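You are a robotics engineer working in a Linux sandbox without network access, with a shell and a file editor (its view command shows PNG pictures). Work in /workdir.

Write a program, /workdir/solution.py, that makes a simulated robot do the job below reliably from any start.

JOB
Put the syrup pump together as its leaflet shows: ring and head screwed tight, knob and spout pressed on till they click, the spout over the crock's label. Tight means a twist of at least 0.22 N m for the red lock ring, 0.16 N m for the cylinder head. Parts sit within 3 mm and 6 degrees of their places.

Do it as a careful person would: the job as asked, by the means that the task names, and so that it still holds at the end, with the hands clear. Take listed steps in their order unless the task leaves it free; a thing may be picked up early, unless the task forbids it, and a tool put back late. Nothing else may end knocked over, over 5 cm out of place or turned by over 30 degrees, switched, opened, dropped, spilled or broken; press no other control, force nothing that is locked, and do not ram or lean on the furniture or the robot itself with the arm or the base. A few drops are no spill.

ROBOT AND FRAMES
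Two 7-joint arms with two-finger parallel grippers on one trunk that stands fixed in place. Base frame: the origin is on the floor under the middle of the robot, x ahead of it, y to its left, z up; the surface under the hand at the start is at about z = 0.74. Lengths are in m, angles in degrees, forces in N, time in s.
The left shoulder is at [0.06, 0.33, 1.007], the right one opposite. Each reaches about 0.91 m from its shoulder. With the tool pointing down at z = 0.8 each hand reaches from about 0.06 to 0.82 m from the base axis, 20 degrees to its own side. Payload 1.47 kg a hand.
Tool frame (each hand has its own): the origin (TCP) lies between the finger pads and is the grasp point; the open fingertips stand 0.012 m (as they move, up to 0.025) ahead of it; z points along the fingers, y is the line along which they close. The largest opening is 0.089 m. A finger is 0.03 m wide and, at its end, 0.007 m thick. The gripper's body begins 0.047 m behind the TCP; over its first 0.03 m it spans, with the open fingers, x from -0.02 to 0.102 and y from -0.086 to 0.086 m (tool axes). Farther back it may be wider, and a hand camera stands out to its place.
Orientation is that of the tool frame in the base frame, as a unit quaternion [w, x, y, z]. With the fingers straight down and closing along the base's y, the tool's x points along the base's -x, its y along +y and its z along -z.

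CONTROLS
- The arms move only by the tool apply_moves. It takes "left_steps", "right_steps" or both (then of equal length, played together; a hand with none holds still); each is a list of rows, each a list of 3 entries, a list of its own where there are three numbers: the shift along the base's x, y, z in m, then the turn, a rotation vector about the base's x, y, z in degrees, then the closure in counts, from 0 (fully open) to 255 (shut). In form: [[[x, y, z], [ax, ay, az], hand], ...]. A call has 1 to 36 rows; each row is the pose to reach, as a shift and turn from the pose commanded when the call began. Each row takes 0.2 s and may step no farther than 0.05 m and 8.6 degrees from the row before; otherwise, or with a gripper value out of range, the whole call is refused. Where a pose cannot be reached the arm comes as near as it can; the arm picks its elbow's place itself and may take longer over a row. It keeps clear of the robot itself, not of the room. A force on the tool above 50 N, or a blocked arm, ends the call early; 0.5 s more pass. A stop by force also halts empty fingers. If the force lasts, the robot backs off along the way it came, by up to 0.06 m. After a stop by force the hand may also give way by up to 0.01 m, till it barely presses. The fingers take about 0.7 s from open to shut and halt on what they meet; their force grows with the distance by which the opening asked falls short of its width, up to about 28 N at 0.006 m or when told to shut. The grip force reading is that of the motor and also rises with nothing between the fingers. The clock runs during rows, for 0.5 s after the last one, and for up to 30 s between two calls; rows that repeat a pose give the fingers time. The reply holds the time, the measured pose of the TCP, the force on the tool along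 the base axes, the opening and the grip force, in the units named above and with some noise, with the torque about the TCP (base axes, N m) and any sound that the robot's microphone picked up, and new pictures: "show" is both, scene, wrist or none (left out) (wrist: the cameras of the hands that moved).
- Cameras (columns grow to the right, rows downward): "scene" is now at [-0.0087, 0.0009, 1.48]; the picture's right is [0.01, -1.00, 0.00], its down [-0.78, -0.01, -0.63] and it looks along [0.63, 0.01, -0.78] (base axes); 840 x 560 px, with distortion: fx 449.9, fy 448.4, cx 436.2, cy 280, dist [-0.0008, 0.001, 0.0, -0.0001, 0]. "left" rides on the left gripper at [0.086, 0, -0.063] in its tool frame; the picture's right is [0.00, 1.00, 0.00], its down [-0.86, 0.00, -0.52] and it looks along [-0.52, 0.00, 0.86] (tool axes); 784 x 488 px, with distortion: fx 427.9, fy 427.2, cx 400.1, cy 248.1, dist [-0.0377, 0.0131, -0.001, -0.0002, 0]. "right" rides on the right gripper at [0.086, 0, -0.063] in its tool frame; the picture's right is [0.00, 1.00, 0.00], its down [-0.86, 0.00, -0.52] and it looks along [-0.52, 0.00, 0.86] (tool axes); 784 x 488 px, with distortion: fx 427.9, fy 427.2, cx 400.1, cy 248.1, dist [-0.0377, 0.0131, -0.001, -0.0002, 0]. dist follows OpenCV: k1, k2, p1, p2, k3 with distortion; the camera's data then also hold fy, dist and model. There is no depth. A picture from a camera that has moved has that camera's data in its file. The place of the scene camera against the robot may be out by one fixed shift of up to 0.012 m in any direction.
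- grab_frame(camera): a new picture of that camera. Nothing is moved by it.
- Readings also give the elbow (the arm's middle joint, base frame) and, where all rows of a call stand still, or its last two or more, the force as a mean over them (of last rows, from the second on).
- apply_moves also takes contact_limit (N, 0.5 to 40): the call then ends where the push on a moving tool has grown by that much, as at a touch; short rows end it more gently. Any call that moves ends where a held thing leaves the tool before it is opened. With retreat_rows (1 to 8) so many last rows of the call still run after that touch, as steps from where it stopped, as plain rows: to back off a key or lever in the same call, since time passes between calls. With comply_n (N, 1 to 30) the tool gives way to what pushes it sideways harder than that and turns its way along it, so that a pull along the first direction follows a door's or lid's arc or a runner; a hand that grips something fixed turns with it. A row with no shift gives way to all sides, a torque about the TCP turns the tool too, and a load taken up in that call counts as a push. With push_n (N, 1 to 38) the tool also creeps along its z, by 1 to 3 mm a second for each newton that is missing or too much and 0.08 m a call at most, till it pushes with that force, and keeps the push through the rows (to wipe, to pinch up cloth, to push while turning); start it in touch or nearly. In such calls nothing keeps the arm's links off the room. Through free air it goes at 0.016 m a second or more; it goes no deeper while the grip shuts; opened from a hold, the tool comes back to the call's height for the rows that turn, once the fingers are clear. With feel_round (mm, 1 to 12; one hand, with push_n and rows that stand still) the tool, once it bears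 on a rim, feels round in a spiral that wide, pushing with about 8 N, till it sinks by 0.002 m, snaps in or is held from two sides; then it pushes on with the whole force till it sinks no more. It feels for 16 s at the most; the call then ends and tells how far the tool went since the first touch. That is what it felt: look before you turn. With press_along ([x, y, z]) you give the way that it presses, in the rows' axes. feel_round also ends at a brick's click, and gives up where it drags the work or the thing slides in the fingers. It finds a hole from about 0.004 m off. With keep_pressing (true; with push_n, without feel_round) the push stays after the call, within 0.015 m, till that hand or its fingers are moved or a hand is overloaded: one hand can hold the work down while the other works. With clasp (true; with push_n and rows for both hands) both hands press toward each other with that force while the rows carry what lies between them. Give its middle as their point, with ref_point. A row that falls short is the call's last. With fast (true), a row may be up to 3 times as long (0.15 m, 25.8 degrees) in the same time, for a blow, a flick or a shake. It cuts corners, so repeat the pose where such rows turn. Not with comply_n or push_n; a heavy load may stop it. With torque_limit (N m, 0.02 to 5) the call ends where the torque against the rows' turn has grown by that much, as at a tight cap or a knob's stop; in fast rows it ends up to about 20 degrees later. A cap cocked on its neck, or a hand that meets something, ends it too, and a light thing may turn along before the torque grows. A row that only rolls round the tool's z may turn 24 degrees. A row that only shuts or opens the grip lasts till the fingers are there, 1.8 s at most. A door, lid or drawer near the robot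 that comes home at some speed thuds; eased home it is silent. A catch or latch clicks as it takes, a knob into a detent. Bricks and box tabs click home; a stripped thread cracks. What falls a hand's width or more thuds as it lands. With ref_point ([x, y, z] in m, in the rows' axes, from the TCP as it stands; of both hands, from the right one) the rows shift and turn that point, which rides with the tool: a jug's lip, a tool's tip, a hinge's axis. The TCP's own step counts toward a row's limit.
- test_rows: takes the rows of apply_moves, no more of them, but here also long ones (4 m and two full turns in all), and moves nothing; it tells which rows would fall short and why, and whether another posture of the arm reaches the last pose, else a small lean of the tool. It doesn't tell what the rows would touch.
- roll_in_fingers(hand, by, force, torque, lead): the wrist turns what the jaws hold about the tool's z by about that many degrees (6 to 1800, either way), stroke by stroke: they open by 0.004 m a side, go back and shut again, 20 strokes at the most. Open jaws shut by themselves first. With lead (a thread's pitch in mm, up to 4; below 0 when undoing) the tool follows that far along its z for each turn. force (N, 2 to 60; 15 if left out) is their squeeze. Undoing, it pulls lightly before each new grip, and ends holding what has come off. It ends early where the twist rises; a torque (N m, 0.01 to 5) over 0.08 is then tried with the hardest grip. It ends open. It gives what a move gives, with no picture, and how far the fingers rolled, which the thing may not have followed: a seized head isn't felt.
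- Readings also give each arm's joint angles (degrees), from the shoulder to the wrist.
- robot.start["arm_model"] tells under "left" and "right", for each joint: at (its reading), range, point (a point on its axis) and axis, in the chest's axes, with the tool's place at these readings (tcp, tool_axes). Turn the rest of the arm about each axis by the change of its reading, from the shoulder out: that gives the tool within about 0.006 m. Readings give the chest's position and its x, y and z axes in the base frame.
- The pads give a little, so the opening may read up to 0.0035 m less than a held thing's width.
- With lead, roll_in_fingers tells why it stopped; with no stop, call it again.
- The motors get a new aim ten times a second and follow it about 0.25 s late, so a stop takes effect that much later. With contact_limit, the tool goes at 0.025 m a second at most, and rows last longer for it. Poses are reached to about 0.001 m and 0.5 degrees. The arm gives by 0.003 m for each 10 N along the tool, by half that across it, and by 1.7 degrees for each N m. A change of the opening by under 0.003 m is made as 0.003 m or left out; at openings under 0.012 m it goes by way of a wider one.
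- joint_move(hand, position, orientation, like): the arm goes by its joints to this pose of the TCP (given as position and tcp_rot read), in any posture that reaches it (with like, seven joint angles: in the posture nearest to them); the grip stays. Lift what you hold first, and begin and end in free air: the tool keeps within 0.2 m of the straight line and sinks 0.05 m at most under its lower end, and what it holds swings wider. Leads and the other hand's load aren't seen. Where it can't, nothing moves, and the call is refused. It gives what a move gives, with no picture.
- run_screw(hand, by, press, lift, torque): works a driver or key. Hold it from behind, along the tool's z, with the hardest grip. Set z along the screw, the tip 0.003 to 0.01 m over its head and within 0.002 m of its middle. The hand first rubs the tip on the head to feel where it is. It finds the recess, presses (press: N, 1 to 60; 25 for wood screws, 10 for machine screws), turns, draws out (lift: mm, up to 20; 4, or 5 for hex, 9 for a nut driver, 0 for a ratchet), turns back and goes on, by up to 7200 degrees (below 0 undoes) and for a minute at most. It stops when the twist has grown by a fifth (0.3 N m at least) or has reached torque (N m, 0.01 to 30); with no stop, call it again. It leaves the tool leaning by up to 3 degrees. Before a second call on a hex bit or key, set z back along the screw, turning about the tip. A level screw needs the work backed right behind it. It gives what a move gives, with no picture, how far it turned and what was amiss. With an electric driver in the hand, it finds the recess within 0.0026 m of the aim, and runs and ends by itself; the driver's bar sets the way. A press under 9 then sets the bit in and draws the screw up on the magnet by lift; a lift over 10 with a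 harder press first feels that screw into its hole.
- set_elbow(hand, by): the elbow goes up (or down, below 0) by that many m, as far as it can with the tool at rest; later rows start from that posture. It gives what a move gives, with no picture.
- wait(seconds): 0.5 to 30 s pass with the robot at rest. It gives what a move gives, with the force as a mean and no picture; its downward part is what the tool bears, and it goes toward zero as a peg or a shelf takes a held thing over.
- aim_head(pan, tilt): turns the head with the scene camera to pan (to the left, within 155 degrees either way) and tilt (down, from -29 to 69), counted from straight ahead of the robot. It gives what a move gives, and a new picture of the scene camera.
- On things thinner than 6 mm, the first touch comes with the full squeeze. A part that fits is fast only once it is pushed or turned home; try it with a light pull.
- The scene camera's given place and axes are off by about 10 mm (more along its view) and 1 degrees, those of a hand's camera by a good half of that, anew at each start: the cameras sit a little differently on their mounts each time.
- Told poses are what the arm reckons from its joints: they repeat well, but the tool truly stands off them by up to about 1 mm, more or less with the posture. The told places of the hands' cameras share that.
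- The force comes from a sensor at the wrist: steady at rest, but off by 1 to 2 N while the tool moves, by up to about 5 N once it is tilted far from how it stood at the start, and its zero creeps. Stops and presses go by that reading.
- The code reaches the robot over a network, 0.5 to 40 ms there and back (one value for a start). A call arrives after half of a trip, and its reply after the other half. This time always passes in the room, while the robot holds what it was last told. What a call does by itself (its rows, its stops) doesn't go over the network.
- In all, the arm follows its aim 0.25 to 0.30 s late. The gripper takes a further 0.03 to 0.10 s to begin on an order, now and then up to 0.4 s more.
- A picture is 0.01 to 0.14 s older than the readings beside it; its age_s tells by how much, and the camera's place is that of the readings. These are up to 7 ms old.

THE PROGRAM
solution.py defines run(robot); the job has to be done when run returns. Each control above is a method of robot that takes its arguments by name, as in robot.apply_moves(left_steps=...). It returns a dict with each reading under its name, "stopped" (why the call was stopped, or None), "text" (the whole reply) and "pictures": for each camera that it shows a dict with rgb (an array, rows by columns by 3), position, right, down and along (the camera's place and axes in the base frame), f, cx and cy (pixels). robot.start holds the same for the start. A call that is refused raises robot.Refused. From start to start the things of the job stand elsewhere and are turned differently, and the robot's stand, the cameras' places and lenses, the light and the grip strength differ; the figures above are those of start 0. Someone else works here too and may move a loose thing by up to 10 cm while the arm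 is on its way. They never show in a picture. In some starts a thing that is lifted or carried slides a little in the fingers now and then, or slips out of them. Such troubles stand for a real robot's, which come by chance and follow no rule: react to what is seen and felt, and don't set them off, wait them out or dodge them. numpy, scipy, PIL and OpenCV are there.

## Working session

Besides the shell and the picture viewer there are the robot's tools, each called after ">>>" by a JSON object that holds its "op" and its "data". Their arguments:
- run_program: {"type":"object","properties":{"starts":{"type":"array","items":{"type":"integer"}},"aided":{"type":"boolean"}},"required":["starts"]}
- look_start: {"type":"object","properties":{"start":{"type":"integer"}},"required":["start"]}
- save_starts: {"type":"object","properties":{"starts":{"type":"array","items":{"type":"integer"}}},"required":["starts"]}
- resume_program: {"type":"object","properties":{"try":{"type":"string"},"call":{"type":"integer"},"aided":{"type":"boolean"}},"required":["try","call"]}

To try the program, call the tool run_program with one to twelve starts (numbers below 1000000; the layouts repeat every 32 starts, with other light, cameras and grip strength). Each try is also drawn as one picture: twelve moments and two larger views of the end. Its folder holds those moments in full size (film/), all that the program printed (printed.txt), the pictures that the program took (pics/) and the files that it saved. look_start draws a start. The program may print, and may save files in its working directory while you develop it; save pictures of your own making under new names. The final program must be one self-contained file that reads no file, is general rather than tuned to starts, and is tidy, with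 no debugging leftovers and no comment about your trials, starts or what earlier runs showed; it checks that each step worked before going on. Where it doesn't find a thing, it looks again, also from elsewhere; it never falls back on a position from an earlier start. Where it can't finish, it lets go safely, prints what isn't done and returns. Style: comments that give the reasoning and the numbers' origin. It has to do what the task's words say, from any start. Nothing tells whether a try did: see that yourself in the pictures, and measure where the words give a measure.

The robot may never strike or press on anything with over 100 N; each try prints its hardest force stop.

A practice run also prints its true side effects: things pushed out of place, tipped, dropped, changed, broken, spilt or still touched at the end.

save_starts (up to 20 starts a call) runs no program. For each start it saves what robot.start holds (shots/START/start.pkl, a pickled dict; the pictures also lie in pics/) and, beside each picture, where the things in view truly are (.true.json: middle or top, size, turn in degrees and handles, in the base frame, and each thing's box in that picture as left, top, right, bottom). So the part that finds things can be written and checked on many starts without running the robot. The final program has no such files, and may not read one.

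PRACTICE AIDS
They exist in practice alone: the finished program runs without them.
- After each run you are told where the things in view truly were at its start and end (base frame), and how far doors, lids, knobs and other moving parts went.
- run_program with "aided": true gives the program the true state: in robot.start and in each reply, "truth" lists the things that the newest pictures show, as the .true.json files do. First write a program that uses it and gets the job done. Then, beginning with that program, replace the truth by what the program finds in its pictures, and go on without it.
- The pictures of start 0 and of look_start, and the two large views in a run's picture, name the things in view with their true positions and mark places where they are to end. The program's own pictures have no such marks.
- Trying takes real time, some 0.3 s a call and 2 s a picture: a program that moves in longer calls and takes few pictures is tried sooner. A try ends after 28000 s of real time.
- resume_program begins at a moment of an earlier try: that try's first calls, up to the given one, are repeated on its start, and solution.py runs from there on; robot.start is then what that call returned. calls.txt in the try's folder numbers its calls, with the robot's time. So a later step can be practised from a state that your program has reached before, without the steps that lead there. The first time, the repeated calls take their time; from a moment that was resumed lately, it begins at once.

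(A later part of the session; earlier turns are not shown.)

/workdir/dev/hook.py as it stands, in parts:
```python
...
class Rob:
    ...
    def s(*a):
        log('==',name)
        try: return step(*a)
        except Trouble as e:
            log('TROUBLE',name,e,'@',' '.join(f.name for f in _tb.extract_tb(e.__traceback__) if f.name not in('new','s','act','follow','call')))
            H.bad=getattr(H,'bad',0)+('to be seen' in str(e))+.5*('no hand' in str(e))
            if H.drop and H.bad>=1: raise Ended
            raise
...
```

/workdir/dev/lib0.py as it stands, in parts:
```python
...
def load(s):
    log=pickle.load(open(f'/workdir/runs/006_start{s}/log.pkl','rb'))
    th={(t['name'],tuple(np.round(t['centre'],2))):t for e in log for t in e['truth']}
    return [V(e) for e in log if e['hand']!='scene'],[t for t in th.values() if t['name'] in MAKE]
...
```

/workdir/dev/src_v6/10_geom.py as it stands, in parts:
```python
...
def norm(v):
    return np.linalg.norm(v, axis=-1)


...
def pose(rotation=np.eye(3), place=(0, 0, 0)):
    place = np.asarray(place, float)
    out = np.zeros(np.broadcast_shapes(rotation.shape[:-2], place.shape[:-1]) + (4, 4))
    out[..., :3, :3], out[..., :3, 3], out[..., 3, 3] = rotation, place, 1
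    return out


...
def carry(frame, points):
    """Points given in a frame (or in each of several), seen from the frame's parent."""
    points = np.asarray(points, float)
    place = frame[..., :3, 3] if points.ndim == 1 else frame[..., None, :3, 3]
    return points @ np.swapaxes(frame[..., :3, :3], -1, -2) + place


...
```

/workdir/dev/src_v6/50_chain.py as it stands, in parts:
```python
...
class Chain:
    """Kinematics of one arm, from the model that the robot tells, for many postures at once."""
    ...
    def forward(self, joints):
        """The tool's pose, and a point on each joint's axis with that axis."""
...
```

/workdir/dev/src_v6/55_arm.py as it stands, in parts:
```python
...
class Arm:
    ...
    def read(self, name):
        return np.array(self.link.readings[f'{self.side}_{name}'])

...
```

```bash
cd /workdir; cat > dev/j4.py <<'EOF'
import pickle,glob,numpy as np
np.set_printoptions(suppress=True,linewidth=200,precision=3)
J=[];bad=[]
for d in sorted(glob.glob('runs/0[34]*/rec.pkl')):
    f=open(d,'rb'); n=0
    while True:
        try: k,kw,r=pickle.load(f)
        except Exception: break
        if isinstance(r,str): continue
        if k=='start':
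            rng=r['arm_model']['left']['range']; continue
        n+=1
        side=kw.get('hand') or ('left' if 'left_steps' in kw else 'right' if 'right_steps' in kw else None)
        if not side: continue
        j=r[side+'_joint angles']
        if '046' not in d: J.append(j)
        for key in r:
            if ('out of reach' in key) and 'body' in str(r[key]): bad.append((d[5:17],n,np.round(j),np.array(r[side+'_position']),str(r[key])[-45:]))
J=np.array(J); print(rng,len(J))
print(np.percentile(J[:,3],[50,90,99,99.7,99.9,100]),np.percentile(J[:,1],[50,10,1,.3,.1,0]))
for b in bad: print(*b)
EOF
python dev/j4.py | cut -c1-200 | head -70; grep -c . runs/045_start209/calls.txt
```

```text
[[-175.0, 175.0], [-116.0, 118.0], [-175.0, 175.0], [-3.0, 181.0], [-175.0, 175.0], [-95.0, 178.0], [-175.0, 175.0]] 50417
[ 89.1 138.6 159.2 161.6 165.7 175.3] [ 26.9 -22.  -85.1 -85.1 -85.1 -91.7]
034_start83/ 728 [-30. -85.  22. 159.   2.  99.  84.] [0.178 0.377 1.012] bot's body; short by 0.014 m and 7.0 degrees)
034_start83/ 729 [-30. -85.  22. 159.   2.  99.  84.] [0.178 0.377 1.012] bot's body; short by 0.014 m and 7.0 degrees)
034_start83/ 730 [-30. -85.  22. 159.   2.  99.  84.] [0.178 0.377 1.012] bot's body; short by 0.014 m and 7.0 degrees)
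034_start83/ 731 [-30. -85.  22. 159.   2.  99.  84.] [0.178 0.377 1.012] bot's body; short by 0.014 m and 7.0 degrees)
034_start83/ 732 [-30. -85.  22. 159.   2.  99.  84.] [0.178 0.377 1.012] bot's body; short by 0.014 m and 7.0 degrees)
034_start83/ 733 [-30. -85.  22. 159.   2.  99.  84.] [0.178 0.377 1.012] bot's body; short by 0.014 m and 7.0 degrees)
034_start83/ 734 [-30. -85.  22. 159.   2.  99.  84.] [0.178 0.377 1.012] bot's body; short by 0.014 m and 7.0 degrees)
034_start83/ 735 [-30. -85.  22. 159.   2.  99.  84.] [0.178 0.377 1.012] bot's body; short by 0.014 m and 7.0 degrees)
034_start83/ 736 [-30. -85.  22. 159.   2.  99.  84.] [0.178 0.377 1.012] bot's body; short by 0.014 m and 7.0 degrees)
034_start83/ 737 [-30. -85.  22. 159.   2.  99.  84.] [0.178 0.377 1.012] bot's body; short by 0.014 m and 7.0 degrees)
034_start83/ 738 [-30. -85.  22. 159.   2.  99.  84.] [0.178 0.377 1.012] bot's body; short by 0.014 m and 7.0 degrees)
034_start83/ 739 [-30. -85.  22. 159.   2.  99.  84.] [0.178 0.377 1.012] bot's body; short by 0.014 m and 7.0 degrees)
034_start83/ 740 [-30. -85.  22. 159.   2.  99.  84.] [0.178 0.377 1.012] bot's body; short by 0.014 m and 7.0 degrees)
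034_start83/ 741 [-30. -85.  22. 159.   2.  99.  84.] [0.178 0.377 1.012] bot's body; short by 0.014 m and 7.0 degrees)
034_start83/ 742 [-30. -85.  22. 159.   2.  99.  84.] [0.178 0.377 1.012] bot's body; short by 0.014 m and 7.0 degrees)
034_start83/ 743 [-30. -85.  22. 159.   2.  99.  84.] [0.178 0.377 1.012] bot's body; short by 0.014 m and 7.0 degrees)
034_start83/ 744 [-30. -85.  22. 159.   2.  99.  84.] [0.178 0.377 1.012] bot's body; short by 0.014 m and 7.0 degrees)
034_start83/ 745 [-30. -85.  22. 159.   2.  99.  84.] [0.178 0.377 1.012] bot's body; short by 0.014 m and 7.0 degrees)
034_start83/ 746 [-30. -85.  22. 159.   2.  99.  84.] [0.178 0.377 1.012] bot's body; short by 0.014 m and 7.0 degrees)
034_start83/ 747 [-30. -85.  22. 159.   2.  99.  84.] [0.178 0.377 1.012] bot's body; short by 0.014 m and 7.0 degrees)
034_start83/ 748 [-30. -85.  22. 159.   2.  99.  84.] [0.178 0.377 1.012] bot's body; short by 0.014 m and 7.0 degrees)
034_start83/ 749 [-30. -85.  22. 159.   2.  99.  84.] [0.178 0.377 1.012] bot's body; short by 0.014 m and 7.0 degrees)
034_start83/ 750 [-30. -85.  22. 159.   2.  99.  84.] [0.178 0.377 1.012] bot's body; short by 0.014 m and 7.0 degrees)
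034_start83/ 751 [-30. -85.  22. 159.   2.  99.  84.] [0.178 0.377 1.012] bot's body; short by 0.014 m and 7.0 degrees)
034_start83/ 752 [-30. -85.  22. 159.   2.  99.  84.] [0.178 0.377 1.012] bot's body; short by 0.014 m and 7.0 degrees)
034_start83/ 753 [-30. -85.  22. 159.   2.  99.  84.] [0.178 0.377 1.012] bot's body; short by 0.014 m and 7.0 degrees)
034_start83/ 754 [-30. -85.  22. 159.   2.  99.  84.] [0.178 0.377 1.012] bot's body; short by 0.014 m and 7.0 degrees)
034_start83/ 755 [-30. -85.  22. 159.   2.  99.  84.] [0.178 0.377 1.012] bot's body; short by 0.014 m and 7.0 degrees)
034_start83/ 756 [-30. -85.  22. 159.   2.  99.  84.] [0.178 0.377 1.012] bot's body; short by 0.014 m and 7.0 degrees)
034_start83/ 757 [-30. -85.  22. 159.   2.  99.  84.] [0.178 0.377 1.012] bot's body; short by 0.014 m and 7.0 degrees)
034_start83/ 758 [-30. -85.  22. 159.   2.  99.  84.] [0.178 0.377 1.012] bot's body; short by 0.014 m and 7.0 degrees)
034_start83/ 759 [-30. -85.  22. 159.   2.  99.  84.] [0.178 0.377 1.012] bot's body; short by 0.014 m and 7.0 degrees)
034_start83/ 760 [-30. -85.  22. 159.   2.  99.  84.] [0.178 0.377 1.012] bot's body; short by 0.014 m and 7.0 degrees)
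034_start83/ 761 [-30. -85.  22. 159.   2.  99.  84.] [0.178 0.377 1.012] bot's body; short by 0.014 m and 7.0 degrees)
034_start83/ 762 [-30. -85.  22. 159.   2.  99.  84.] [0.178 0.377 1.012] bot's body; short by 0.014 m and 7.0 degrees)
034_start83/ 763 [-30. -85.  22. 159.   2.  99.  84.] [0.178 0.377 1.012] bot's body; short by 0.014 m and 7.0 degrees)
034_start83/ 764 [-30. -85.  22. 159.   2.  99.  84.] [0.178 0.377 1.012] bot's body; short by 0.014 m and 7.0 degrees)
034_start83/ 765 [-30. -85.  22. 159.   2.  99.  84.] [0.178 0.377 1.012] bot's body; short by 0.014 m and 7.0 degrees)
034_start83/ 766 [-30. -85.  22. 159.   2.  99.  84.] [0.178 0.377 1.012] bot's body; short by 0.014 m and 7.0 degrees)
034_start83/ 767 [-30. -85.  22. 159.   2.  99.  84.] [0.178 0.377 1.012] bot's body; short by 0.014 m and 7.0 degrees)
034_start83/ 768 [-30. -85.  22. 159.   2.  99.  84.] [0.178 0.377 1.012] bot's body; short by 0.014 m and 7.0 degrees)
034_start83/ 769 [-30. -85.  22. 159.   2.  99.  84.] [0.178 0.377 1.012] bot's body; short by 0.014 m and 7.0 degrees)
034_start83/ 770 [-30. -85.  22. 159.   2.  99.  84.] [0.178 0.377 1.012] bot's body; short by 0.014 m and 7.0 degrees)
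034_start83/ 771 [-30. -85.  22. 159.   2.  99.  84.] [0.178 0.377 1.012] bot's body; short by 0.014 m and 7.0 degrees)
034_start83/ 772 [-30. -85.  22. 159.   2.  99.  84.] [0.178 0.377 1.012] bot's body; short by 0.014 m and 7.0 degrees)
034_start83/ 773 [-30. -85.  22. 159.   2.  99.  84.] [0.178 0.377 1.012] bot's body; short by 0.014 m and 7.0 degrees)
034_start83/ 774 [-30. -85.  22. 159.   2.  99.  84.] [0.178 0.377 1.012] bot's body; short by 0.014 m and 7.0 degrees)
034_start83/ 775 [-30. -85.  22. 159.   2.  99.  84.] [0.178 0.377 1.012] bot's body; short by 0.014 m and 7.0 degrees)
034_start83/ 776 [-30. -85.  22. 159.   2.  99.  84.] [0.178 0.377 1.012] bot's body; short by 0.014 m and 7.0 degrees)
034_start83/ 777 [-30. -85.  22. 159.   2.  99.  84.] [0.178 0.377 1.012] bot's body; short by 0.014 m and 7.0 degrees)
034_start83/ 778 [-30. -85.  22. 159.   2.  99.  84.] [0.178 0.377 1.012] bot's body; short by 0.014 m and 7.0 degrees)
034_start83/ 779 [-30. -85.  22. 159.   2.  99.  84.] [0.178 0.377 1.012] bot's body; short by 0.014 m and 7.0 degrees)
034_start83/ 780 [-30. -85.  22. 159.   2.  99.  84.] [0.178 0.377 1.012] bot's body; short by 0.014 m and 7.0 degrees)
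034_start83/ 781 [-30. -85.  22. 159.   2.  99.  84.] [0.178 0.377 1.012] bot's body; short by 0.014 m and 7.0 degrees)
034_start83/ 782 [-30. -85.  22. 159.   2.  99.  84.] [0.178 0.377 1.012] bot's body; short by 0.014 m and 7.0 degrees)
034_start83/ 783 [-30. -85.  22. 159.   2.  99.  84.] [0.178 0.377 1.012] bot's body; short by 0.014 m and 7.0 degrees)
034_start83/ 784 [-30. -85.  22. 159.   2.  99.  84.] [0.178 0.377 1.012] bot's body; short by 0.014 m and 7.0 degrees)
034_start83/ 785 [-30. -85.  22. 159.   2.  99.  84.] [0.178 0.377 1.012] bot's body; short by 0.014 m and 7.0 degrees)
034_start83/ 786 [-30. -85.  22. 159.   2.  99.  84.] [0.178 0.377 1.012] bot's body; short by 0.014 m and 7.0 degrees)
034_start83/ 787 [-30. -85.  22. 159.   2.  99.  84.] [0.178 0.377 1.012] bot's body; short by 0.014 m and 7.0 degrees)
034_start83/ 788 [-30. -85.  22. 159.   2.  99.  84.] [0.178 0.377 1.012] bot's body; short by 0.014 m and 7.0 degrees)
034_start83/ 789 [-30. -85.  22. 159.   2.  99.  84.] [0.178 0.377 1.012] bot's body; short by 0.014 m and 7.0 degrees)
034_start83/ 790 [-30. -85.  22. 159.   2.  99.  84.] [0.178 0.377 1.012] bot's body; short by 0.014 m and 7.0 degrees)
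034_start83/ 791 [-30. -85.  22. 159.   2.  99.  84.] [0.178 0.377 1.012] bot's body; short by 0.014 m and 7.0 degrees)
034_start83/ 792 [-30. -85.  22. 159.   2.  99.  84.] [0.178 0.377 1.012] bot's body; short by 0.014 m and 7.0 degrees)
034_start83/ 793 [-30. -85.  22. 159.   2.  99.  84.] [0.178 0.377 1.012] bot's body; short by 0.014 m and 7.0 degrees)
034_start83/ 794 [-30. -85.  22. 159.   2.  99.  84.] [0.178 0.377 1.012] bot's body; short by 0.014 m and 7.0 degrees)
034_start83/ 795 [-30. -85.  22. 159.   2.  99.  84.] [0.178 0.377 1.012] bot's body; short by 0.014 m and 7.0 degrees)
885Traceback (most recent call last):
  File "/workdir/dev/j4.py", line 21, in <module>
    for b in bad: print(*b)
                  ~~~~~^^^^
BrokenPipeError: [Errno 32] Broken pipe
```

```bash
cd /workdir; python dev/j4.py > /tmp/o.txt; awk '{k=$1 $3 $4 $5 $6; if(!(k in s)){s[k]=1; print}}' /tmp/o.txt | cut -c1-150 | head -40
cat > dev/j5.py <<'EOF'
import pickle,glob,numpy as np
np.set_printoptions(suppress=True,linewidth=200,precision=3)
for d in sorted(glob.glob('runs/0[34]*/rec.pkl')):
    if '046' in d or '034_start83' in d: continue
    f=open(d,'rb'); n=0; best=(0,)
    while True:
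        try: k,kw,r=pickle.load(f)
        except Exception: break
        if isinstance(r,str) or k=='start': continue
        n+=1
        side=kw.get('hand') or ('left' if 'left_steps' in kw else 'right' if 'right_steps' in kw else None)
        if not side: continue
        j=r[side+'_joint angles']
        if j[3]>best[0]: best=(j[3],n,np.round(j),np.array(r[side+'_position']))
    if best[0]>146: print(d[5:17],*best)
EOF
python dev/j5.py | sort -k2 -n -r | head -40
```

```text
[[-175.0, 175.0], [-116.0, 118.0], [-175.0, 175.0], [-3.0, 181.0], [-175.0, 175.0], [-95.0, 178.0], [-175.0, 175.0]] 50417
[ 89.1 138.6 159.2 161.6 165.7 175.3] [ 26.9 -22.  -85.1 -85.1 -85.1 -91.7]
034_start83/ 728 [-30. -85.  22. 159.   2.  99.  84.] [0.178 0.377 1.012] bot's body; short by 0.014 m and 7.0 degrees)
039_start132 1354 [ 30. -73.  11. 164.   6.  92. -97.] [0.167 0.239 0.959] bot's body; short by 0.009 m and 0.0 degrees)
039_start132 1407 [ 29. -74.  12. 165.   6.  92. -98.] [0.167 0.239 0.957] bot's body; short by 0.008 m and 0.0 degrees)
046_start200 82 [ 27. -77.  24. 162. -12.  96. 100.] [0.204 0.307 1.012] bot's body; short by 0.016 m and 5.0 degrees)
046_start200 83 [ 27. -78.  24. 162. -13.  96.  99.] [0.204 0.307 1.012] bot's body; short by 0.007 m and 5.0 degrees)
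046_start200 91 [ -45.  -73.  -15.  164.   15.   96. -104.] [ 0.198 -0.378  0.986] bot's body; short by 0.006 m and 5.0 degrees)
046_start200 126 [-38. -79. -22. 164.   4.  96. -74.] [0.174 0.392 0.981] bot's body; short by 0.004 m and 6.0 degrees)
046_start200 195 [ -39.  -64.  -18.  156.   11.  103. -118.] [ 0.176 -0.377  1.006] bot's body; short by 0.006 m and 2.0 degrees)
046_start200 230 [ -25.  -73.   -8.  162.   12.   98. -101.] [ 0.196 -0.338  0.988] bot's body; short by 0.005 m and 6.0 degrees)
046_start200 231 [ -25.  -74.   -9.  162.   12.   98. -102.] [ 0.196 -0.338  0.988] bot's body; short by 0.004 m and 6.0 degrees)
046_start204 57 [ 27. -78.  24. 162. -12.  96.  99.] [0.203 0.307 1.012] bot's body; short by 0.015 m and 5.0 degrees)
046_start204 67 [ -59.  -72.  -18.  162.   23.  101. -124.] [ 0.197 -0.383  1.016] bot's body; short by 0.017 m and 0.0 degrees)
046_start204 103 [-41. -78. -20. 164.   6.  97. -77.] [0.175 0.391 0.982] bot's body; short by 0.004 m and 5.0 degrees)
046_start204 217 [ -57.  -64.  -14.  149.   18.  114. -126.] [ 0.159 -0.375  1.059] bot's body; short by 0.011 m and 6.0 degrees)
046_start204 218 [ -45.  -75.  -24.  152.   15.  109. -112.] [ 0.157 -0.371  1.06 ] bot's body; short by 0.005 m and 7.0 degrees)
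046_start204 254 [ -24.  -74.   -9.  162.   11.   98. -100.] [ 0.195 -0.339  0.988] bot's body; short by 0.003 m and 3.0 degrees)
046_start204 255 [-24. -74.  -9. 162.  11.  98. -99.] [ 0.195 -0.339  0.988] bot's body; short by 0.005 m and 6.0 degrees)
040_start136 175.3 1032 [ 54. -20. -87. 175.  -2. -39.  31.] [ 0.418 -0.488  0.86 ]
034_start74/ 174.6 1700 [-50. -40.  -6. 175.  67.  34. 109.] [ 0.302 -0.531  0.888]
034_start95/ 172.2 784 [ 22. -12. -28. 172.   2. -22. -10.] [ 0.456 -0.359  0.865]
041_start140 171.5 648 [  5. -16. -10. 172. -11.  31. -13.] [0.289 0.348 0.77 ]
041_start130 167.3 573 [-16. -16.  17. 167. -17.  -2.  26.] [ 0.451 -0.315  0.863]
035_start81/ 166.7 550 [ 10. -10. -15. 167.  -3. -21.  -3.] [0.494 0.357 0.9  ]
039_start132 164.7 1407 [ 29. -74.  12. 165.   6.  92. -98.] [0.167 0.239 0.957]
039_start119 164.4 269 [ -7.  -6.  16. 164.   4.  21. -56.] [0.354 0.292 0.767]
036_start119 164.1 253 [ -7.  -6.  15. 164.   4.  22. -40.] [0.354 0.293 0.767]
035_start95/ 164.0 480 [  2. -65.   7. 164. -28.  71. 106.] [0.296 0.41  1.006]
036_start117 163.0 173 [ 31.  -4. -18. 163.  -4.  21. -98.] [0.354 0.258 0.763]
032_start95/ 162.9 52 [  29.  -49.   -4.  163.    6.   56. -146.] [0.298 0.186 0.944]
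033_start95/ 162.7 52 [  29.  -49.   -4.  163.    6.   56. -147.] [0.298 0.186 0.944]
036_start113 162.6 435 [ 17. -53.  10. 163. -36.  58. 104.] [0.361 0.31  1.   ]
031_start85/ 162.6 194 [ -1.  -4.  15. 163.   2.  21. -41.] [0.356 0.258 0.764]
041_start142 162.4 626 [ 33.  -4.  -6. 162. -13.  14.  35.] [ 0.358 -0.174  0.776]
035_start78/ 162.4 804 [ 33.  -4.  -6. 162. -14.  14.  35.] [ 0.358 -0.175  0.776]
031_start78/ 162.3 608 [ 14.  -4.  14. 162.  -8.  14.  31.] [ 0.358 -0.174  0.775]
041_start127 162.2 54 [  29.  -48.   -4.  162.    7.   55. -147.] [0.301 0.184 0.944]
031_start91/ 161.6 726 [  8. -12.  24. 162.   7.   8.  44.] [ 0.403 -0.137  0.845]
036_start112 161.2 154 [ 18.  -2. -10. 161.  -1.  21. -89.] [0.37  0.287 0.764]
035_start66/ 161.0 356 [ -5. -48. -11. 161.  36.  48. -98.] [ 0.395 -0.323  0.999]
031_start80/ 160.8 154 [  21.   -2.  -13.  161.   -1.   21. -111.] [0.371 0.288 0.764]
030_start42/ 160.5 503 [ 30. -21.  -1. 160.   1.  19. -41.] [ 0.398 -0.141  0.888]
044_start138 160.2 409 [ 44. -21. -18. 160.  -7.  18. -46.] [ 0.401 -0.142  0.888]
042_start127 159.7 42 [ 16. -52.  -0. 160.  -1.  52. 115.] [0.359 0.249 0.992]
043_start127 159.3 6 [ 15. -51.   0. 159.  -1.  52. 116.] [0.359 0.249 0.992]
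039_start126 159.1 362 [116. -54. -94. 159.   8. -57. -59.] [0.532 0.159 0.967]
032_start69/ 158.2 784 [ 32. -57.   6. 158. -29.  86. 133.] [0.276 0.319 1.004]
032_start67/ 158.2 766 [ 32. -57.   6. 158. -29.  86. 133.] [0.277 0.319 1.005]
034_start81/ 158.1 72 [ -30.  -57.   -7.  158.   28.   86. -132.] [ 0.277 -0.341  1.005]
032_start83/ 158.1 156 [ 32. -57.   6. 158. -28.  86. 133.] [0.276 0.318 1.005]
032_start74/ 158.1 166 [ 32. -57.   6. 158. -29.  86. 133.] [0.276 0.319 1.005]
032_start66/ 158.1 684 [ 32. -57.   6. 158. -29.  86. 134.] [0.276 0.318 1.005]
036_start123 158.0 244 [ 32. -57.   6. 158. -28.  86. 133.] [0.277 0.318 1.005]
034_start66/ 158.0 844 [ 31. -57.   7. 158. -28.  86. 133.] [0.277 0.319 1.005]
031_start81/ 158.0 72 [ -30.  -57.   -7.  158.   28.   86. -132.] [ 0.276 -0.341  1.006]
031_start73/ 158.0 87 [ -30.  -57.   -7.  158.   28.   86. -132.] [ 0.277 -0.341  1.005]
030_start46/ 158.0 974 [ 32. -57.   6. 158. -28.  86. 133.] [0.276 0.319 1.005]
030_start41/ 158.0 664 [ 32. -57.   6. 158. -29.  86. 133.] [0.276 0.318 1.006]
```

```bash
cd /workdir; export OMP_NUM_THREADS=1 OPENBLAS_NUM_THREADS=1; cat > dev/j6.py <<'EOF'
import pickle,glob
exec(''.join(open(f).read() for f in sorted(glob.glob('src/*.py'))))
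np.set_printoptions(suppress=True,linewidth=200,precision=3)
G=[];B=[]
for d in sorted(glob.glob('runs/0[34]*/rec.pkl')):
    f=open(d,'rb'); n=0
    while True:
        try: k,kw,r=pickle.load(f)
        except Exception: break
        if isinstance(r,str): continue
        if k=='start':
            chest = pose(np.transpose(r['chest axes']), r['chest position'])
            ch={s:Chain(r['arm_model'][s],chest) for s in('left','right')}; continue
        side=kw.get('hand') or ('left' if 'left_steps' in kw else 'right' if 'right_steps' in kw else None)
        if not side: continue
        j=np.array(r[side+'_joint angles'])
        if j[3]<135: continue
        T,P,A=ch[side].forward(j[None]); T=T[0];P=P[0]; s=ch[side].shoulder
        m=np.array([1,np.sign(s[1]),1])
        # distance of hand pts to the upper arm (shoulder->elbow)
        def seg(p,a,b):
            t=np.clip((p-a)@(b-a)/((b-a)@(b-a)),0,1); return norm(p-a-t*(b-a))
        pts=carry(T,np.array([[0,0,0],[0,0,-.1],[0,0,-.18],[0,0,-.25],[.09,0,-.07]]))
        row=np.r_[(P[5]-s)*m,[seg(p,P[1],P[3]) for p in pts],[norm(p-s) for p in pts]]
        bad=any('out of reach' in key and 'body' in str(r[key]) for key in r)
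        (B if bad else G).append(np.r_[row,j])
B=np.unique(np.round(B,2),axis=0); G=np.unique(np.round(G,2),axis=0)
print(ch['left'].points)
print(B[:,:13]); print(len(G))
for c in (3,4,5,7): print(c); print(G[np.argsort(G[:,c])[:30:3]])
EOF
python dev/j6.py
```

```text
[[0.06  0.33  1.007]
 [0.06  0.33  1.007]
 [0.005 0.375 1.291]
 [0.051 0.353 1.303]
 [0.365 0.198 1.272]
 [0.365 0.198 1.272]
 [0.433 0.164 1.175]]
[[-0.05  0.11  0.25  0.12  0.17  0.24  0.3   0.19  0.12  0.17  0.24  0.3   0.19]
 [-0.02  0.1   0.21  0.15  0.16  0.2   0.26  0.17  0.15  0.16  0.2   0.26  0.17]
 [-0.01  0.1   0.2   0.13  0.15  0.2   0.25  0.19  0.13  0.15  0.2   0.25  0.19]
 [-0.01  0.1   0.2   0.13  0.15  0.2   0.25  0.19  0.13  0.15  0.2   0.25  0.19]
 [-0.01  0.1   0.2   0.13  0.15  0.2   0.25  0.19  0.13  0.15  0.2   0.25  0.19]
 [-0.01  0.1   0.2   0.13  0.15  0.2   0.25  0.19  0.13  0.15  0.2   0.25  0.19]
 [-0.01  0.11  0.27  0.12  0.18  0.25  0.31  0.19  0.12  0.18  0.25  0.31  0.19]
 [ 0.   -0.11  0.2   0.15  0.16  0.21  0.26  0.19  0.15  0.16  0.21  0.26  0.19]
 [ 0.01 -0.11  0.2   0.15  0.16  0.21  0.27  0.19  0.15  0.16  0.21  0.27  0.19]
 [ 0.01 -0.11  0.2   0.15  0.16  0.21  0.27  0.19  0.15  0.16  0.21  0.27  0.19]
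 [ 0.01  0.1   0.2   0.15  0.16  0.2   0.26  0.18  0.15  0.16  0.2   0.26  0.18]
 [ 0.03  0.12  0.23  0.13  0.16  0.23  0.29  0.17  0.13  0.16  0.23  0.29  0.17]
 [ 0.03  0.12  0.23  0.13  0.17  0.23  0.29  0.17  0.13  0.17  0.23  0.29  0.17]
 [ 0.04 -0.08  0.2   0.15  0.16  0.2   0.25  0.17  0.15  0.16  0.2   0.25  0.17]
 [ 0.04 -0.08  0.2   0.15  0.16  0.2   0.26  0.17  0.15  0.16  0.2   0.26  0.17]
 [ 0.05  0.06  0.22  0.14  0.15  0.21  0.26  0.18  0.14  0.15  0.21  0.26  0.18]
 [ 0.05  0.06  0.22  0.14  0.16  0.21  0.26  0.18  0.14  0.16  0.21  0.26  0.18]
 [ 0.05  0.06  0.22  0.14  0.16  0.21  0.26  0.18  0.14  0.16  0.21  0.26  0.18]
 [ 0.05  0.06  0.22  0.14  0.16  0.21  0.26  0.18  0.14  0.16  0.21  0.26  0.18]
 [ 0.06 -0.07  0.23  0.13  0.16  0.22  0.28  0.17  0.13  0.16  0.22  0.28  0.17]]
5078
3
[[  -0.01    0.12    0.27    0.12    0.18    0.25    0.31    0.19    0.12    0.18    0.25    0.31    0.19  -56.5   -64.1   -14.3   149.1    17.7   113.7  -125.7 ]
 [  -0.02    0.11    0.23    0.13    0.16    0.22    0.28    0.2     0.13    0.16    0.22    0.28    0.2   -39.5   -74.7   -21.5   157.4     5.3   100.    -77.4 ]
 [  -0.02    0.11    0.26    0.13    0.18    0.25    0.31    0.21    0.13    0.18    0.25    0.31    0.21  -37.8   -72.6   -20.1   151.9     7.    102.7   -75.6 ]
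 [   0.02    0.14    0.26    0.13    0.19    0.26    0.32    0.19    0.13    0.19    0.26    0.32    0.19  -37.8   -60.5   -19.5   149.4    10.2   105.8  -117.7 ]
 [   0.07   -0.      0.24    0.14    0.17    0.22    0.28    0.21    0.14    0.17    0.22    0.28    0.21   -2.    -73.9     1.    158.6   -10.1    96.9    83.4 ]
 [  -0.05    0.11    0.29    0.14    0.2     0.27    0.33    0.22    0.14    0.2     0.27    0.33    0.22  -42.4   -72.    -21.9   145.1    17.3   112.1  -109.4 ]
 [   0.05    0.08    0.28    0.14    0.19    0.26    0.32    0.21    0.14    0.19    0.26    0.32    0.21  -24.4   -67.8    -9.7   149.5    11.4   104.   -100.7 ]
 [   0.06   -0.07    0.22    0.14    0.16    0.21    0.27    0.16    0.14    0.16    0.21    0.27    0.16  -10.1   -79.1    19.    160.5    -7.9    96.    116.4 ]
 [   0.05    0.07    0.28    0.14    0.2     0.26    0.32    0.21    0.14    0.2     0.26    0.32    0.21  -23.3   -67.8    -9.7   149.5    10.8   103.7   -98.5 ]
 [   0.05    0.08    0.25    0.14    0.18    0.23    0.29    0.19    0.14    0.18    0.23    0.29    0.19  -24.6   -70.1   -10.5   155.1    10.4   100.8  -101.5 ]]
4
[[   0.06   -0.05    0.2     0.15    0.15    0.2     0.25    0.19    0.15    0.15    0.2     0.25    0.19  -49.6   -95.9    20.8   165.5     2.8    91.2    73.6 ]
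 [  -0.02    0.11    0.23    0.13    0.16    0.22    0.28    0.2     0.13    0.16    0.22    0.28    0.2   -39.5   -74.7   -21.5   157.4     5.3   100.    -77.4 ]
 [   0.     -0.01    0.22    0.15    0.16    0.2     0.26    0.22    0.15    0.16    0.2     0.26    0.22   26.5   -92.5     1.8   164.4    -9.     92.1    57.3 ]
 [   0.04    0.      0.22    0.15    0.16    0.2     0.26    0.22    0.15    0.16    0.2     0.26    0.22  -18.5   -83.4     3.1   163.3   -13.     95.     63.4 ]
 [   0.06   -0.07    0.22    0.14    0.16    0.21    0.27    0.16    0.14    0.16    0.21    0.27    0.16  -10.1   -79.1    19.    160.5    -7.9    96.    116.4 ]
 [   0.     -0.01    0.22    0.15    0.16    0.2     0.26    0.22    0.15    0.16    0.2     0.26    0.22   26.4   -92.8     1.8   164.4    -8.9    92.2    57.1 ]
 [   0.06   -0.03    0.24    0.13    0.16    0.22    0.28    0.19    0.13    0.16    0.22    0.28    0.19   -6.3   -76.1     7.8   159.     -8.4    98.4    92.8 ]
 [   0.06    0.04    0.22    0.14    0.16    0.21    0.27    0.19    0.14    0.16    0.21    0.27    0.19  -27.3   -72.8    -2.4   161.4    13.5    96.9   -95.6 ]
 [   0.04   -0.01    0.22    0.15    0.16    0.2     0.26    0.2     0.15    0.16    0.2     0.26    0.2   -13.6   -84.7     4.    163.6   -17.2    96.7    87.5 ]
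 [   0.02    0.09    0.2     0.15    0.16    0.2     0.26    0.19    0.15    0.16    0.2     0.26    0.19  -44.7   -71.3   -13.    163.7    15.4    94.8  -101.9 ]]
5
[[   0.01    0.08    0.18    0.18    0.16    0.19    0.24    0.2     0.18    0.16    0.19    0.24    0.2   -45.3   -79.    -15.    168.8    26.1    90.8  -111.7 ]
 [   0.     -0.01    0.22    0.15    0.16    0.2     0.26    0.22    0.15    0.16    0.2     0.26    0.22   26.5   -92.5     1.8   164.4    -9.     92.1    57.3 ]
 [   0.06   -0.05    0.2     0.15    0.15    0.2     0.25    0.19    0.15    0.15    0.2     0.25    0.19  -49.6   -95.9    20.8   165.5     2.8    91.2    73.6 ]
 [   0.01    0.09    0.21    0.14    0.15    0.2     0.26    0.2     0.14    0.15    0.2     0.26    0.2   -45.7   -75.2   -13.5   163.7     8.9    96.1   -74.  ]
 [   0.06   -0.05    0.2     0.15    0.16    0.2     0.25    0.19    0.15    0.16    0.2     0.25    0.19  -49.1   -95.6    20.7   165.4     2.4    90.9    76.3 ]
 [   0.05    0.      0.22    0.18    0.18    0.21    0.26    0.2     0.18    0.18    0.21    0.26    0.2    14.9   -80.3    -4.    163.7    22.     91.   -108.3 ]
 [   0.     -0.11    0.2     0.14    0.16    0.21    0.26    0.19    0.14    0.16    0.21    0.26    0.19   26.9   -77.8    24.5   162.    -12.3    95.7    99.4 ]
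 [   0.05    0.08    0.21    0.16    0.17    0.21    0.26    0.2     0.16    0.17    0.21    0.26    0.2   -44.8   -70.     -5.    163.     16.9    93.6   -95.4 ]
 [   0.06    0.04    0.22    0.14    0.16    0.21    0.27    0.19    0.14    0.16    0.21    0.27    0.19  -27.    -72.6    -2.5   161.4    13.4    96.4   -95.2 ]
 [   0.05    0.06    0.22    0.14    0.16    0.21    0.26    0.18    0.14    0.16    0.21    0.26    0.18  -25.4   -73.3    -8.4   161.6    12.     97.8  -101.1 ]]
7
[[   0.08    0.01    0.26    0.12    0.17    0.23    0.29    0.13    0.12    0.17    0.23    0.29    0.13    1.6   -68.9    -3.6   154.9    12.1   105.2  -149.5 ]
 [   0.06   -0.07    0.22    0.14    0.16    0.21    0.27    0.16    0.14    0.16    0.21    0.27    0.16  -10.1   -79.1    19.    160.5    -7.9    96.    116.4 ]
 [   0.05    0.12    0.23    0.14    0.18    0.24    0.3     0.18    0.14    0.18    0.24    0.3     0.18  -36.1   -60.7   -14.9   154.7    12.3   101.   -116.2 ]
 [   0.04   -0.08    0.23    0.14    0.17    0.23    0.28    0.18    0.14    0.17    0.23    0.28    0.18   28.7   -70.9    11.3   158.2     5.6    95.8   -97.5 ]
 [   0.05    0.07    0.25    0.14    0.18    0.23    0.29    0.19    0.14    0.18    0.23    0.29    0.19  -23.5   -70.2   -10.4   155.2     9.9   100.5   -99.3 ]
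 [   0.05   -0.08    0.27    0.14    0.19    0.25    0.31    0.19    0.14    0.19    0.25    0.31    0.19   29.5   -68.2     9.6   152.2     3.9    99.3   -96.7 ]
 [   0.06   -0.04    0.28    0.15    0.19    0.25    0.31    0.19    0.15    0.19    0.25    0.31    0.19   20.2   -68.3     3.6   149.8   -22.1   108.5   139.4 ]
 [   0.      0.11    0.23    0.14    0.17    0.23    0.28    0.19    0.14    0.17    0.23    0.28    0.19  -44.7   -69.2   -17.2   157.4    13.5    98.8  -104.5 ]
 [   0.06    0.04    0.22    0.14    0.16    0.21    0.27    0.19    0.14    0.16    0.21    0.27    0.19  -27.3   -72.8    -2.4   161.4    13.5    96.9   -95.6 ]
 [   0.15   -0.21    0.09    0.24    0.25    0.28    0.33    0.19    0.24    0.25    0.28    0.33    0.19   43.2   -15.6    11.1   154.2    -4.8    74.3   141.6 ]]
```

```bash
cd /workdir; cat src/10_geom.py; cat src/60_grasp.py; cat dev/sub.py
```

```text
# ---------------------------------------------------------------------------------------------
# Poses (4 x 4 matrices; lengths in m, angles in degrees)
# ---------------------------------------------------------------------------------------------

MM = 0.001
X, Y, Z = np.eye(3)
DOWN = np.diag([-1.0, 1.0, -1.0])  # fingers straight down, the camera on the robot's side


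def norm(v):
    return np.linalg.norm(v, axis=-1)


def unit(v):
    v = np.asarray(v, float)
    return v / np.maximum(norm(v), 1e-12)[..., None]


def turn(axis, degrees):
    """Rotation matrix (one for each angle, if several are given) about an axis."""
    return Rotation.from_rotvec(np.multiply.outer(np.radians(degrees), axis)).as_matrix()


def turn_vector(rotation):
    return Rotation.from_matrix(rotation).as_rotvec(degrees=True)


def turn_onto(a, b):
    """The shortest rotation that takes direction a to direction b."""
    return Rotation.align_vectors([unit(b)], [unit(a)])[0].as_matrix()


def angle_between(a, b):
    return np.degrees(np.arccos(np.clip(np.sum(unit(a) * unit(b), -1), -1, 1)))


def wrapped(degrees):
    return (degrees + 180) % 360 - 180


def pose(rotation=np.eye(3), place=(0, 0, 0)):
    place = np.asarray(place, float)
    out = np.zeros(np.broadcast_shapes(rotation.shape[:-2], place.shape[:-1]) + (4, 4))
    out[..., :3, :3], out[..., :3, 3], out[..., 3, 3] = rotation, place, 1
    return out


def inverse(frame):
    return np.linalg.inv(frame)


def carry(frame, points):
    """Points given in a frame (or in each of several), seen from the frame's parent."""
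    points = np.asarray(points, float)
    place = frame[..., :3, 3] if points.ndim == 1 else frame[..., None, :3, 3]
    return points @ np.swapaxes(frame[..., :3, :3], -1, -2) + place


def shifted(frame, by):
    return pose(frame[..., :3, :3], frame[..., :3, 3] + by)


def raised(frame, millimetres):
    return shifted(frame, np.multiply.outer(millimetres, MM * Z))


def turned(frame, rotation, about):
    """A frame turned about a point, both given in its parent."""
    return pose(rotation, about - rotation @ about) @ frame


def swing(start, end):
    """The turn from one frame to another, as a vector in degrees."""
    return turn_vector(end[..., :3, :3] @ np.swapaxes(start[..., :3, :3], -1, -2))


def near(frame, other, distance, degrees):
    return (norm((frame - other)[..., :3, 3]) < distance) & (norm(swing(frame, other)) < degrees)


def line(start, end, step):
    """Poses on the straight way to another, at most a step and 8 degrees (one row) apart."""
    shift, by = (end - start)[:3, 3], swing(start, end)
    shares = np.linspace(0, 1, int(max(norm(shift) / step, norm(by) / 8)) + 2)[1:]
    return pose(turn(by, shares) @ start[:3, :3], start[:3, 3] + np.outer(shares, shift))


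def heading(frame):
    """How far a frame's x axis is turned about the vertical."""
    return np.degrees(np.arctan2(frame[..., 1, 0], frame[..., 0, 0]))


def lean(frame):
    return angle_between(frame[..., :3, 2], Z)


# ---------------------------------------------------------------------------------------------
# Choosing an arm and a grasp
# ---------------------------------------------------------------------------------------------

@dataclass
class Plan:
    """How a part gets from one pose to another."""

    cost: float = np.inf
    arm: Arm = None
    start: np.ndarray = None  # a round part's frame is turned to suit the goal
    goal: np.ndarray = None
    grasp: np.ndarray = None  # the tool's pose in the part's frame
    grip: Grip = None

    @property
    def pick(self):
        return self.start @ self.grasp


def grasps(grip, tilt):
    """Ways to lay the pads on a grip, as (cost, tool poses for all spins), the best first.

    The hand is tilted about the line along which it closes; above 0, its camera is on top. The
    contact lies some way in from the pad's lower side edge and from its end, as far as leaves
    the pad's lowest corner above the grip's floor. The pad is 30 mm wide.
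    """
    rotations = turn(Y, tilt + 180 * (grip.floor > grip.height)) @ DOWN
    rotations = turn(Y, grip.tipped) @ turn(Z, grip.spins) @ rotations
    sin, cos = np.sin(np.radians(abs(tilt))), max(np.cos(np.radians(tilt)), 0.01)
    found = []
    for side in [6] * (abs(tilt) == 45) if grip.corner else grip.sides:
        deepest = (abs(grip.height - grip.floor) - side * sin) / cos
        for end in {min(depth, deepest) for depth in (12, 7, 3)} if deepest > 2.8 else ():
            on_pad = np.array([np.copysign(1, tilt) * (side - 15), 0, -end]) * MM
            on_pad[2] += fingertip(grip.width * MM)
            cost = ((side - 15) / 8) ** 2 + 6 / end
            found.append((cost, pose(rotations, grip.contact - rotations @ on_pad)))
    return sorted(found, key=lambda grasp: grasp[0])


def awkwardness(frames):
    """What the attitudes of tool poses cost. The hand works best pointing down, with its fingers
    side by side, and never with its camera right underneath.
    """
    camera, askew = frames[:, 2, 0], abs(frames[:, 2, 1])
    costs = ((180 - lean(frames)) / 35) ** 2 + (askew / 0.2) ** 2
    return np.where((camera > -0.88) & (askew < 0.5) & (lean(frames) > 59), costs, np.inf)


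class Planner:
    """Weighs all arms, tilts, spins and places on the pads for one part."""

    TILTS = sorted([*range(-60, 121, 15), -22, -7, 7, 22], key=abs)

    def __init__(self, arms, relief, failures):
        self.arms, self.relief, self.failures = arms, relief, failures

    def reaching(self, arm, frames, lift):
        """The cost of coming down onto tool poses. What has failed before costs more, above all
        with the same arm.
        """
        costs = arm.effort(np.vstack([frames, raised(frames, lift)]), self.relief)
        failed = sum((6 if by is arm else 4) * near(frames, frame, 0.03, 25)
                     for by, frame in self.failures)
        travel = norm(swing(arm.tool, frames)) / 400 + norm((frames - arm.tool)[:, :3, 3])
        return costs.reshape(2, -1).max(0) + failed + awkwardness(frames) + travel

    def carrying(self, part, start, goal, ceiling=np.inf):
        """The best plan for taking a part from one pose to another, if any is under a ceiling."""
        best, itself = Plan(ceiling), Relief([(part.shape, start)])
        starts = [start, part.flipped(start, start[:3, 1])][:1 + part.two_ended]
        for tilt, frame, (rank, grip), arm in product(self.TILTS, starts, enumerate(part.grips),
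                                                      self.arms):
            ways, spins = grasps(grip, tilt), np.array(grip.spins)
            if not ways:
                continue
            least = sum(awkwardness(end @ ways[0][1]).min() for end in (frame, goal))
            if rank / 2 + ways[0][0] + least >= best.cost:
                continue
            taking = self.reaching(arm, frame @ ways[0][1], 60)
            if np.isinf(taking).all():
                continue
            giving = self.reaching(arm, goal @ ways[0][1], part.entry - part.loose + 30)
            hand, gaping = (hand_points(grip.width + gap, grip.width + GAPE) for gap in (0, GAPE))
            # A round part may be put down at another spin than it was taken at.
            respin = abs(wrapped(spins[:, None] - spins)) / 400
            respin[respin > 0] += 0 if part.round and not grip.tipped else np.inf
            # Weight that hangs beside the grip turns a part more easily about the closing line.
            respin += abs(grip.at[0] * np.cos(np.radians(spins))) / 40
            for cost, family in ways:
                if rank / 2 + cost + taking.min() + giving.min() >= best.cost:
                    break
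                picks, places = frame @ family, goal @ family
                take = taking + self.relief.crowding(carry(picks, hand))
                if not grip.corner:
                    take[np.isinf(itself.crowding(carry(picks, gaping)))] = np.inf
                give = giving + self.relief.crowding(carry(places, hand))
                totals = rank / 2 + cost + take[:, None] + give + respin
                i, j = np.unravel_index(np.argmin(totals), totals.shape)
                if totals[i, j] < best.cost:
                    best = Plan(totals[i, j], arm, picks[i] @ inverse(family[j]), goal, family[j],
                                grip)
        return best

    def bearing(self, grip, frame):
        """The best plan for laying the fingers on a thing that stays where it is, with room to
        turn the hand by 30 degrees either way if the grip allows any spin.
        """
        best, hand = Plan(), hand_points(grip.width, grip.width + GAPE)
        for tilt, arm in product(self.TILTS, self.arms):
            for cost, family in grasps(grip, tilt)[:2]:
                totals = (cost + self.reaching(arm, frame @ family, 40)
                          + self.relief.crowding(carry(frame @ family, hand)))
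                if grip.spins == Grip.spins:
                    totals = ndimage.maximum_filter1d(totals, 5, mode='wrap')
                if totals.min() < best.cost:
                    best = Plan(totals.min(), arm, frame, frame, cheapest(family, totals), grip)
        return best


def sub(f,a,b):
    f='/workdir/src/'+f+'.py' if '/' not in f else f
    s=open(f).read(); assert s.count(a)==1,(f,a,s.count(a)); open(f,'w').write(s.replace(a,b))
def between(f,a,b,new):
    f='/workdir/src/'+f+'.py' if '/' not in f else f
    s=open(f).read(); assert s.count(a)==1,(f,a,s.count(a)); i=s.index(a); j=s.index(b,i+1) if b else len(s); open(f,'w').write(s[:i]+new+s[j:])
```

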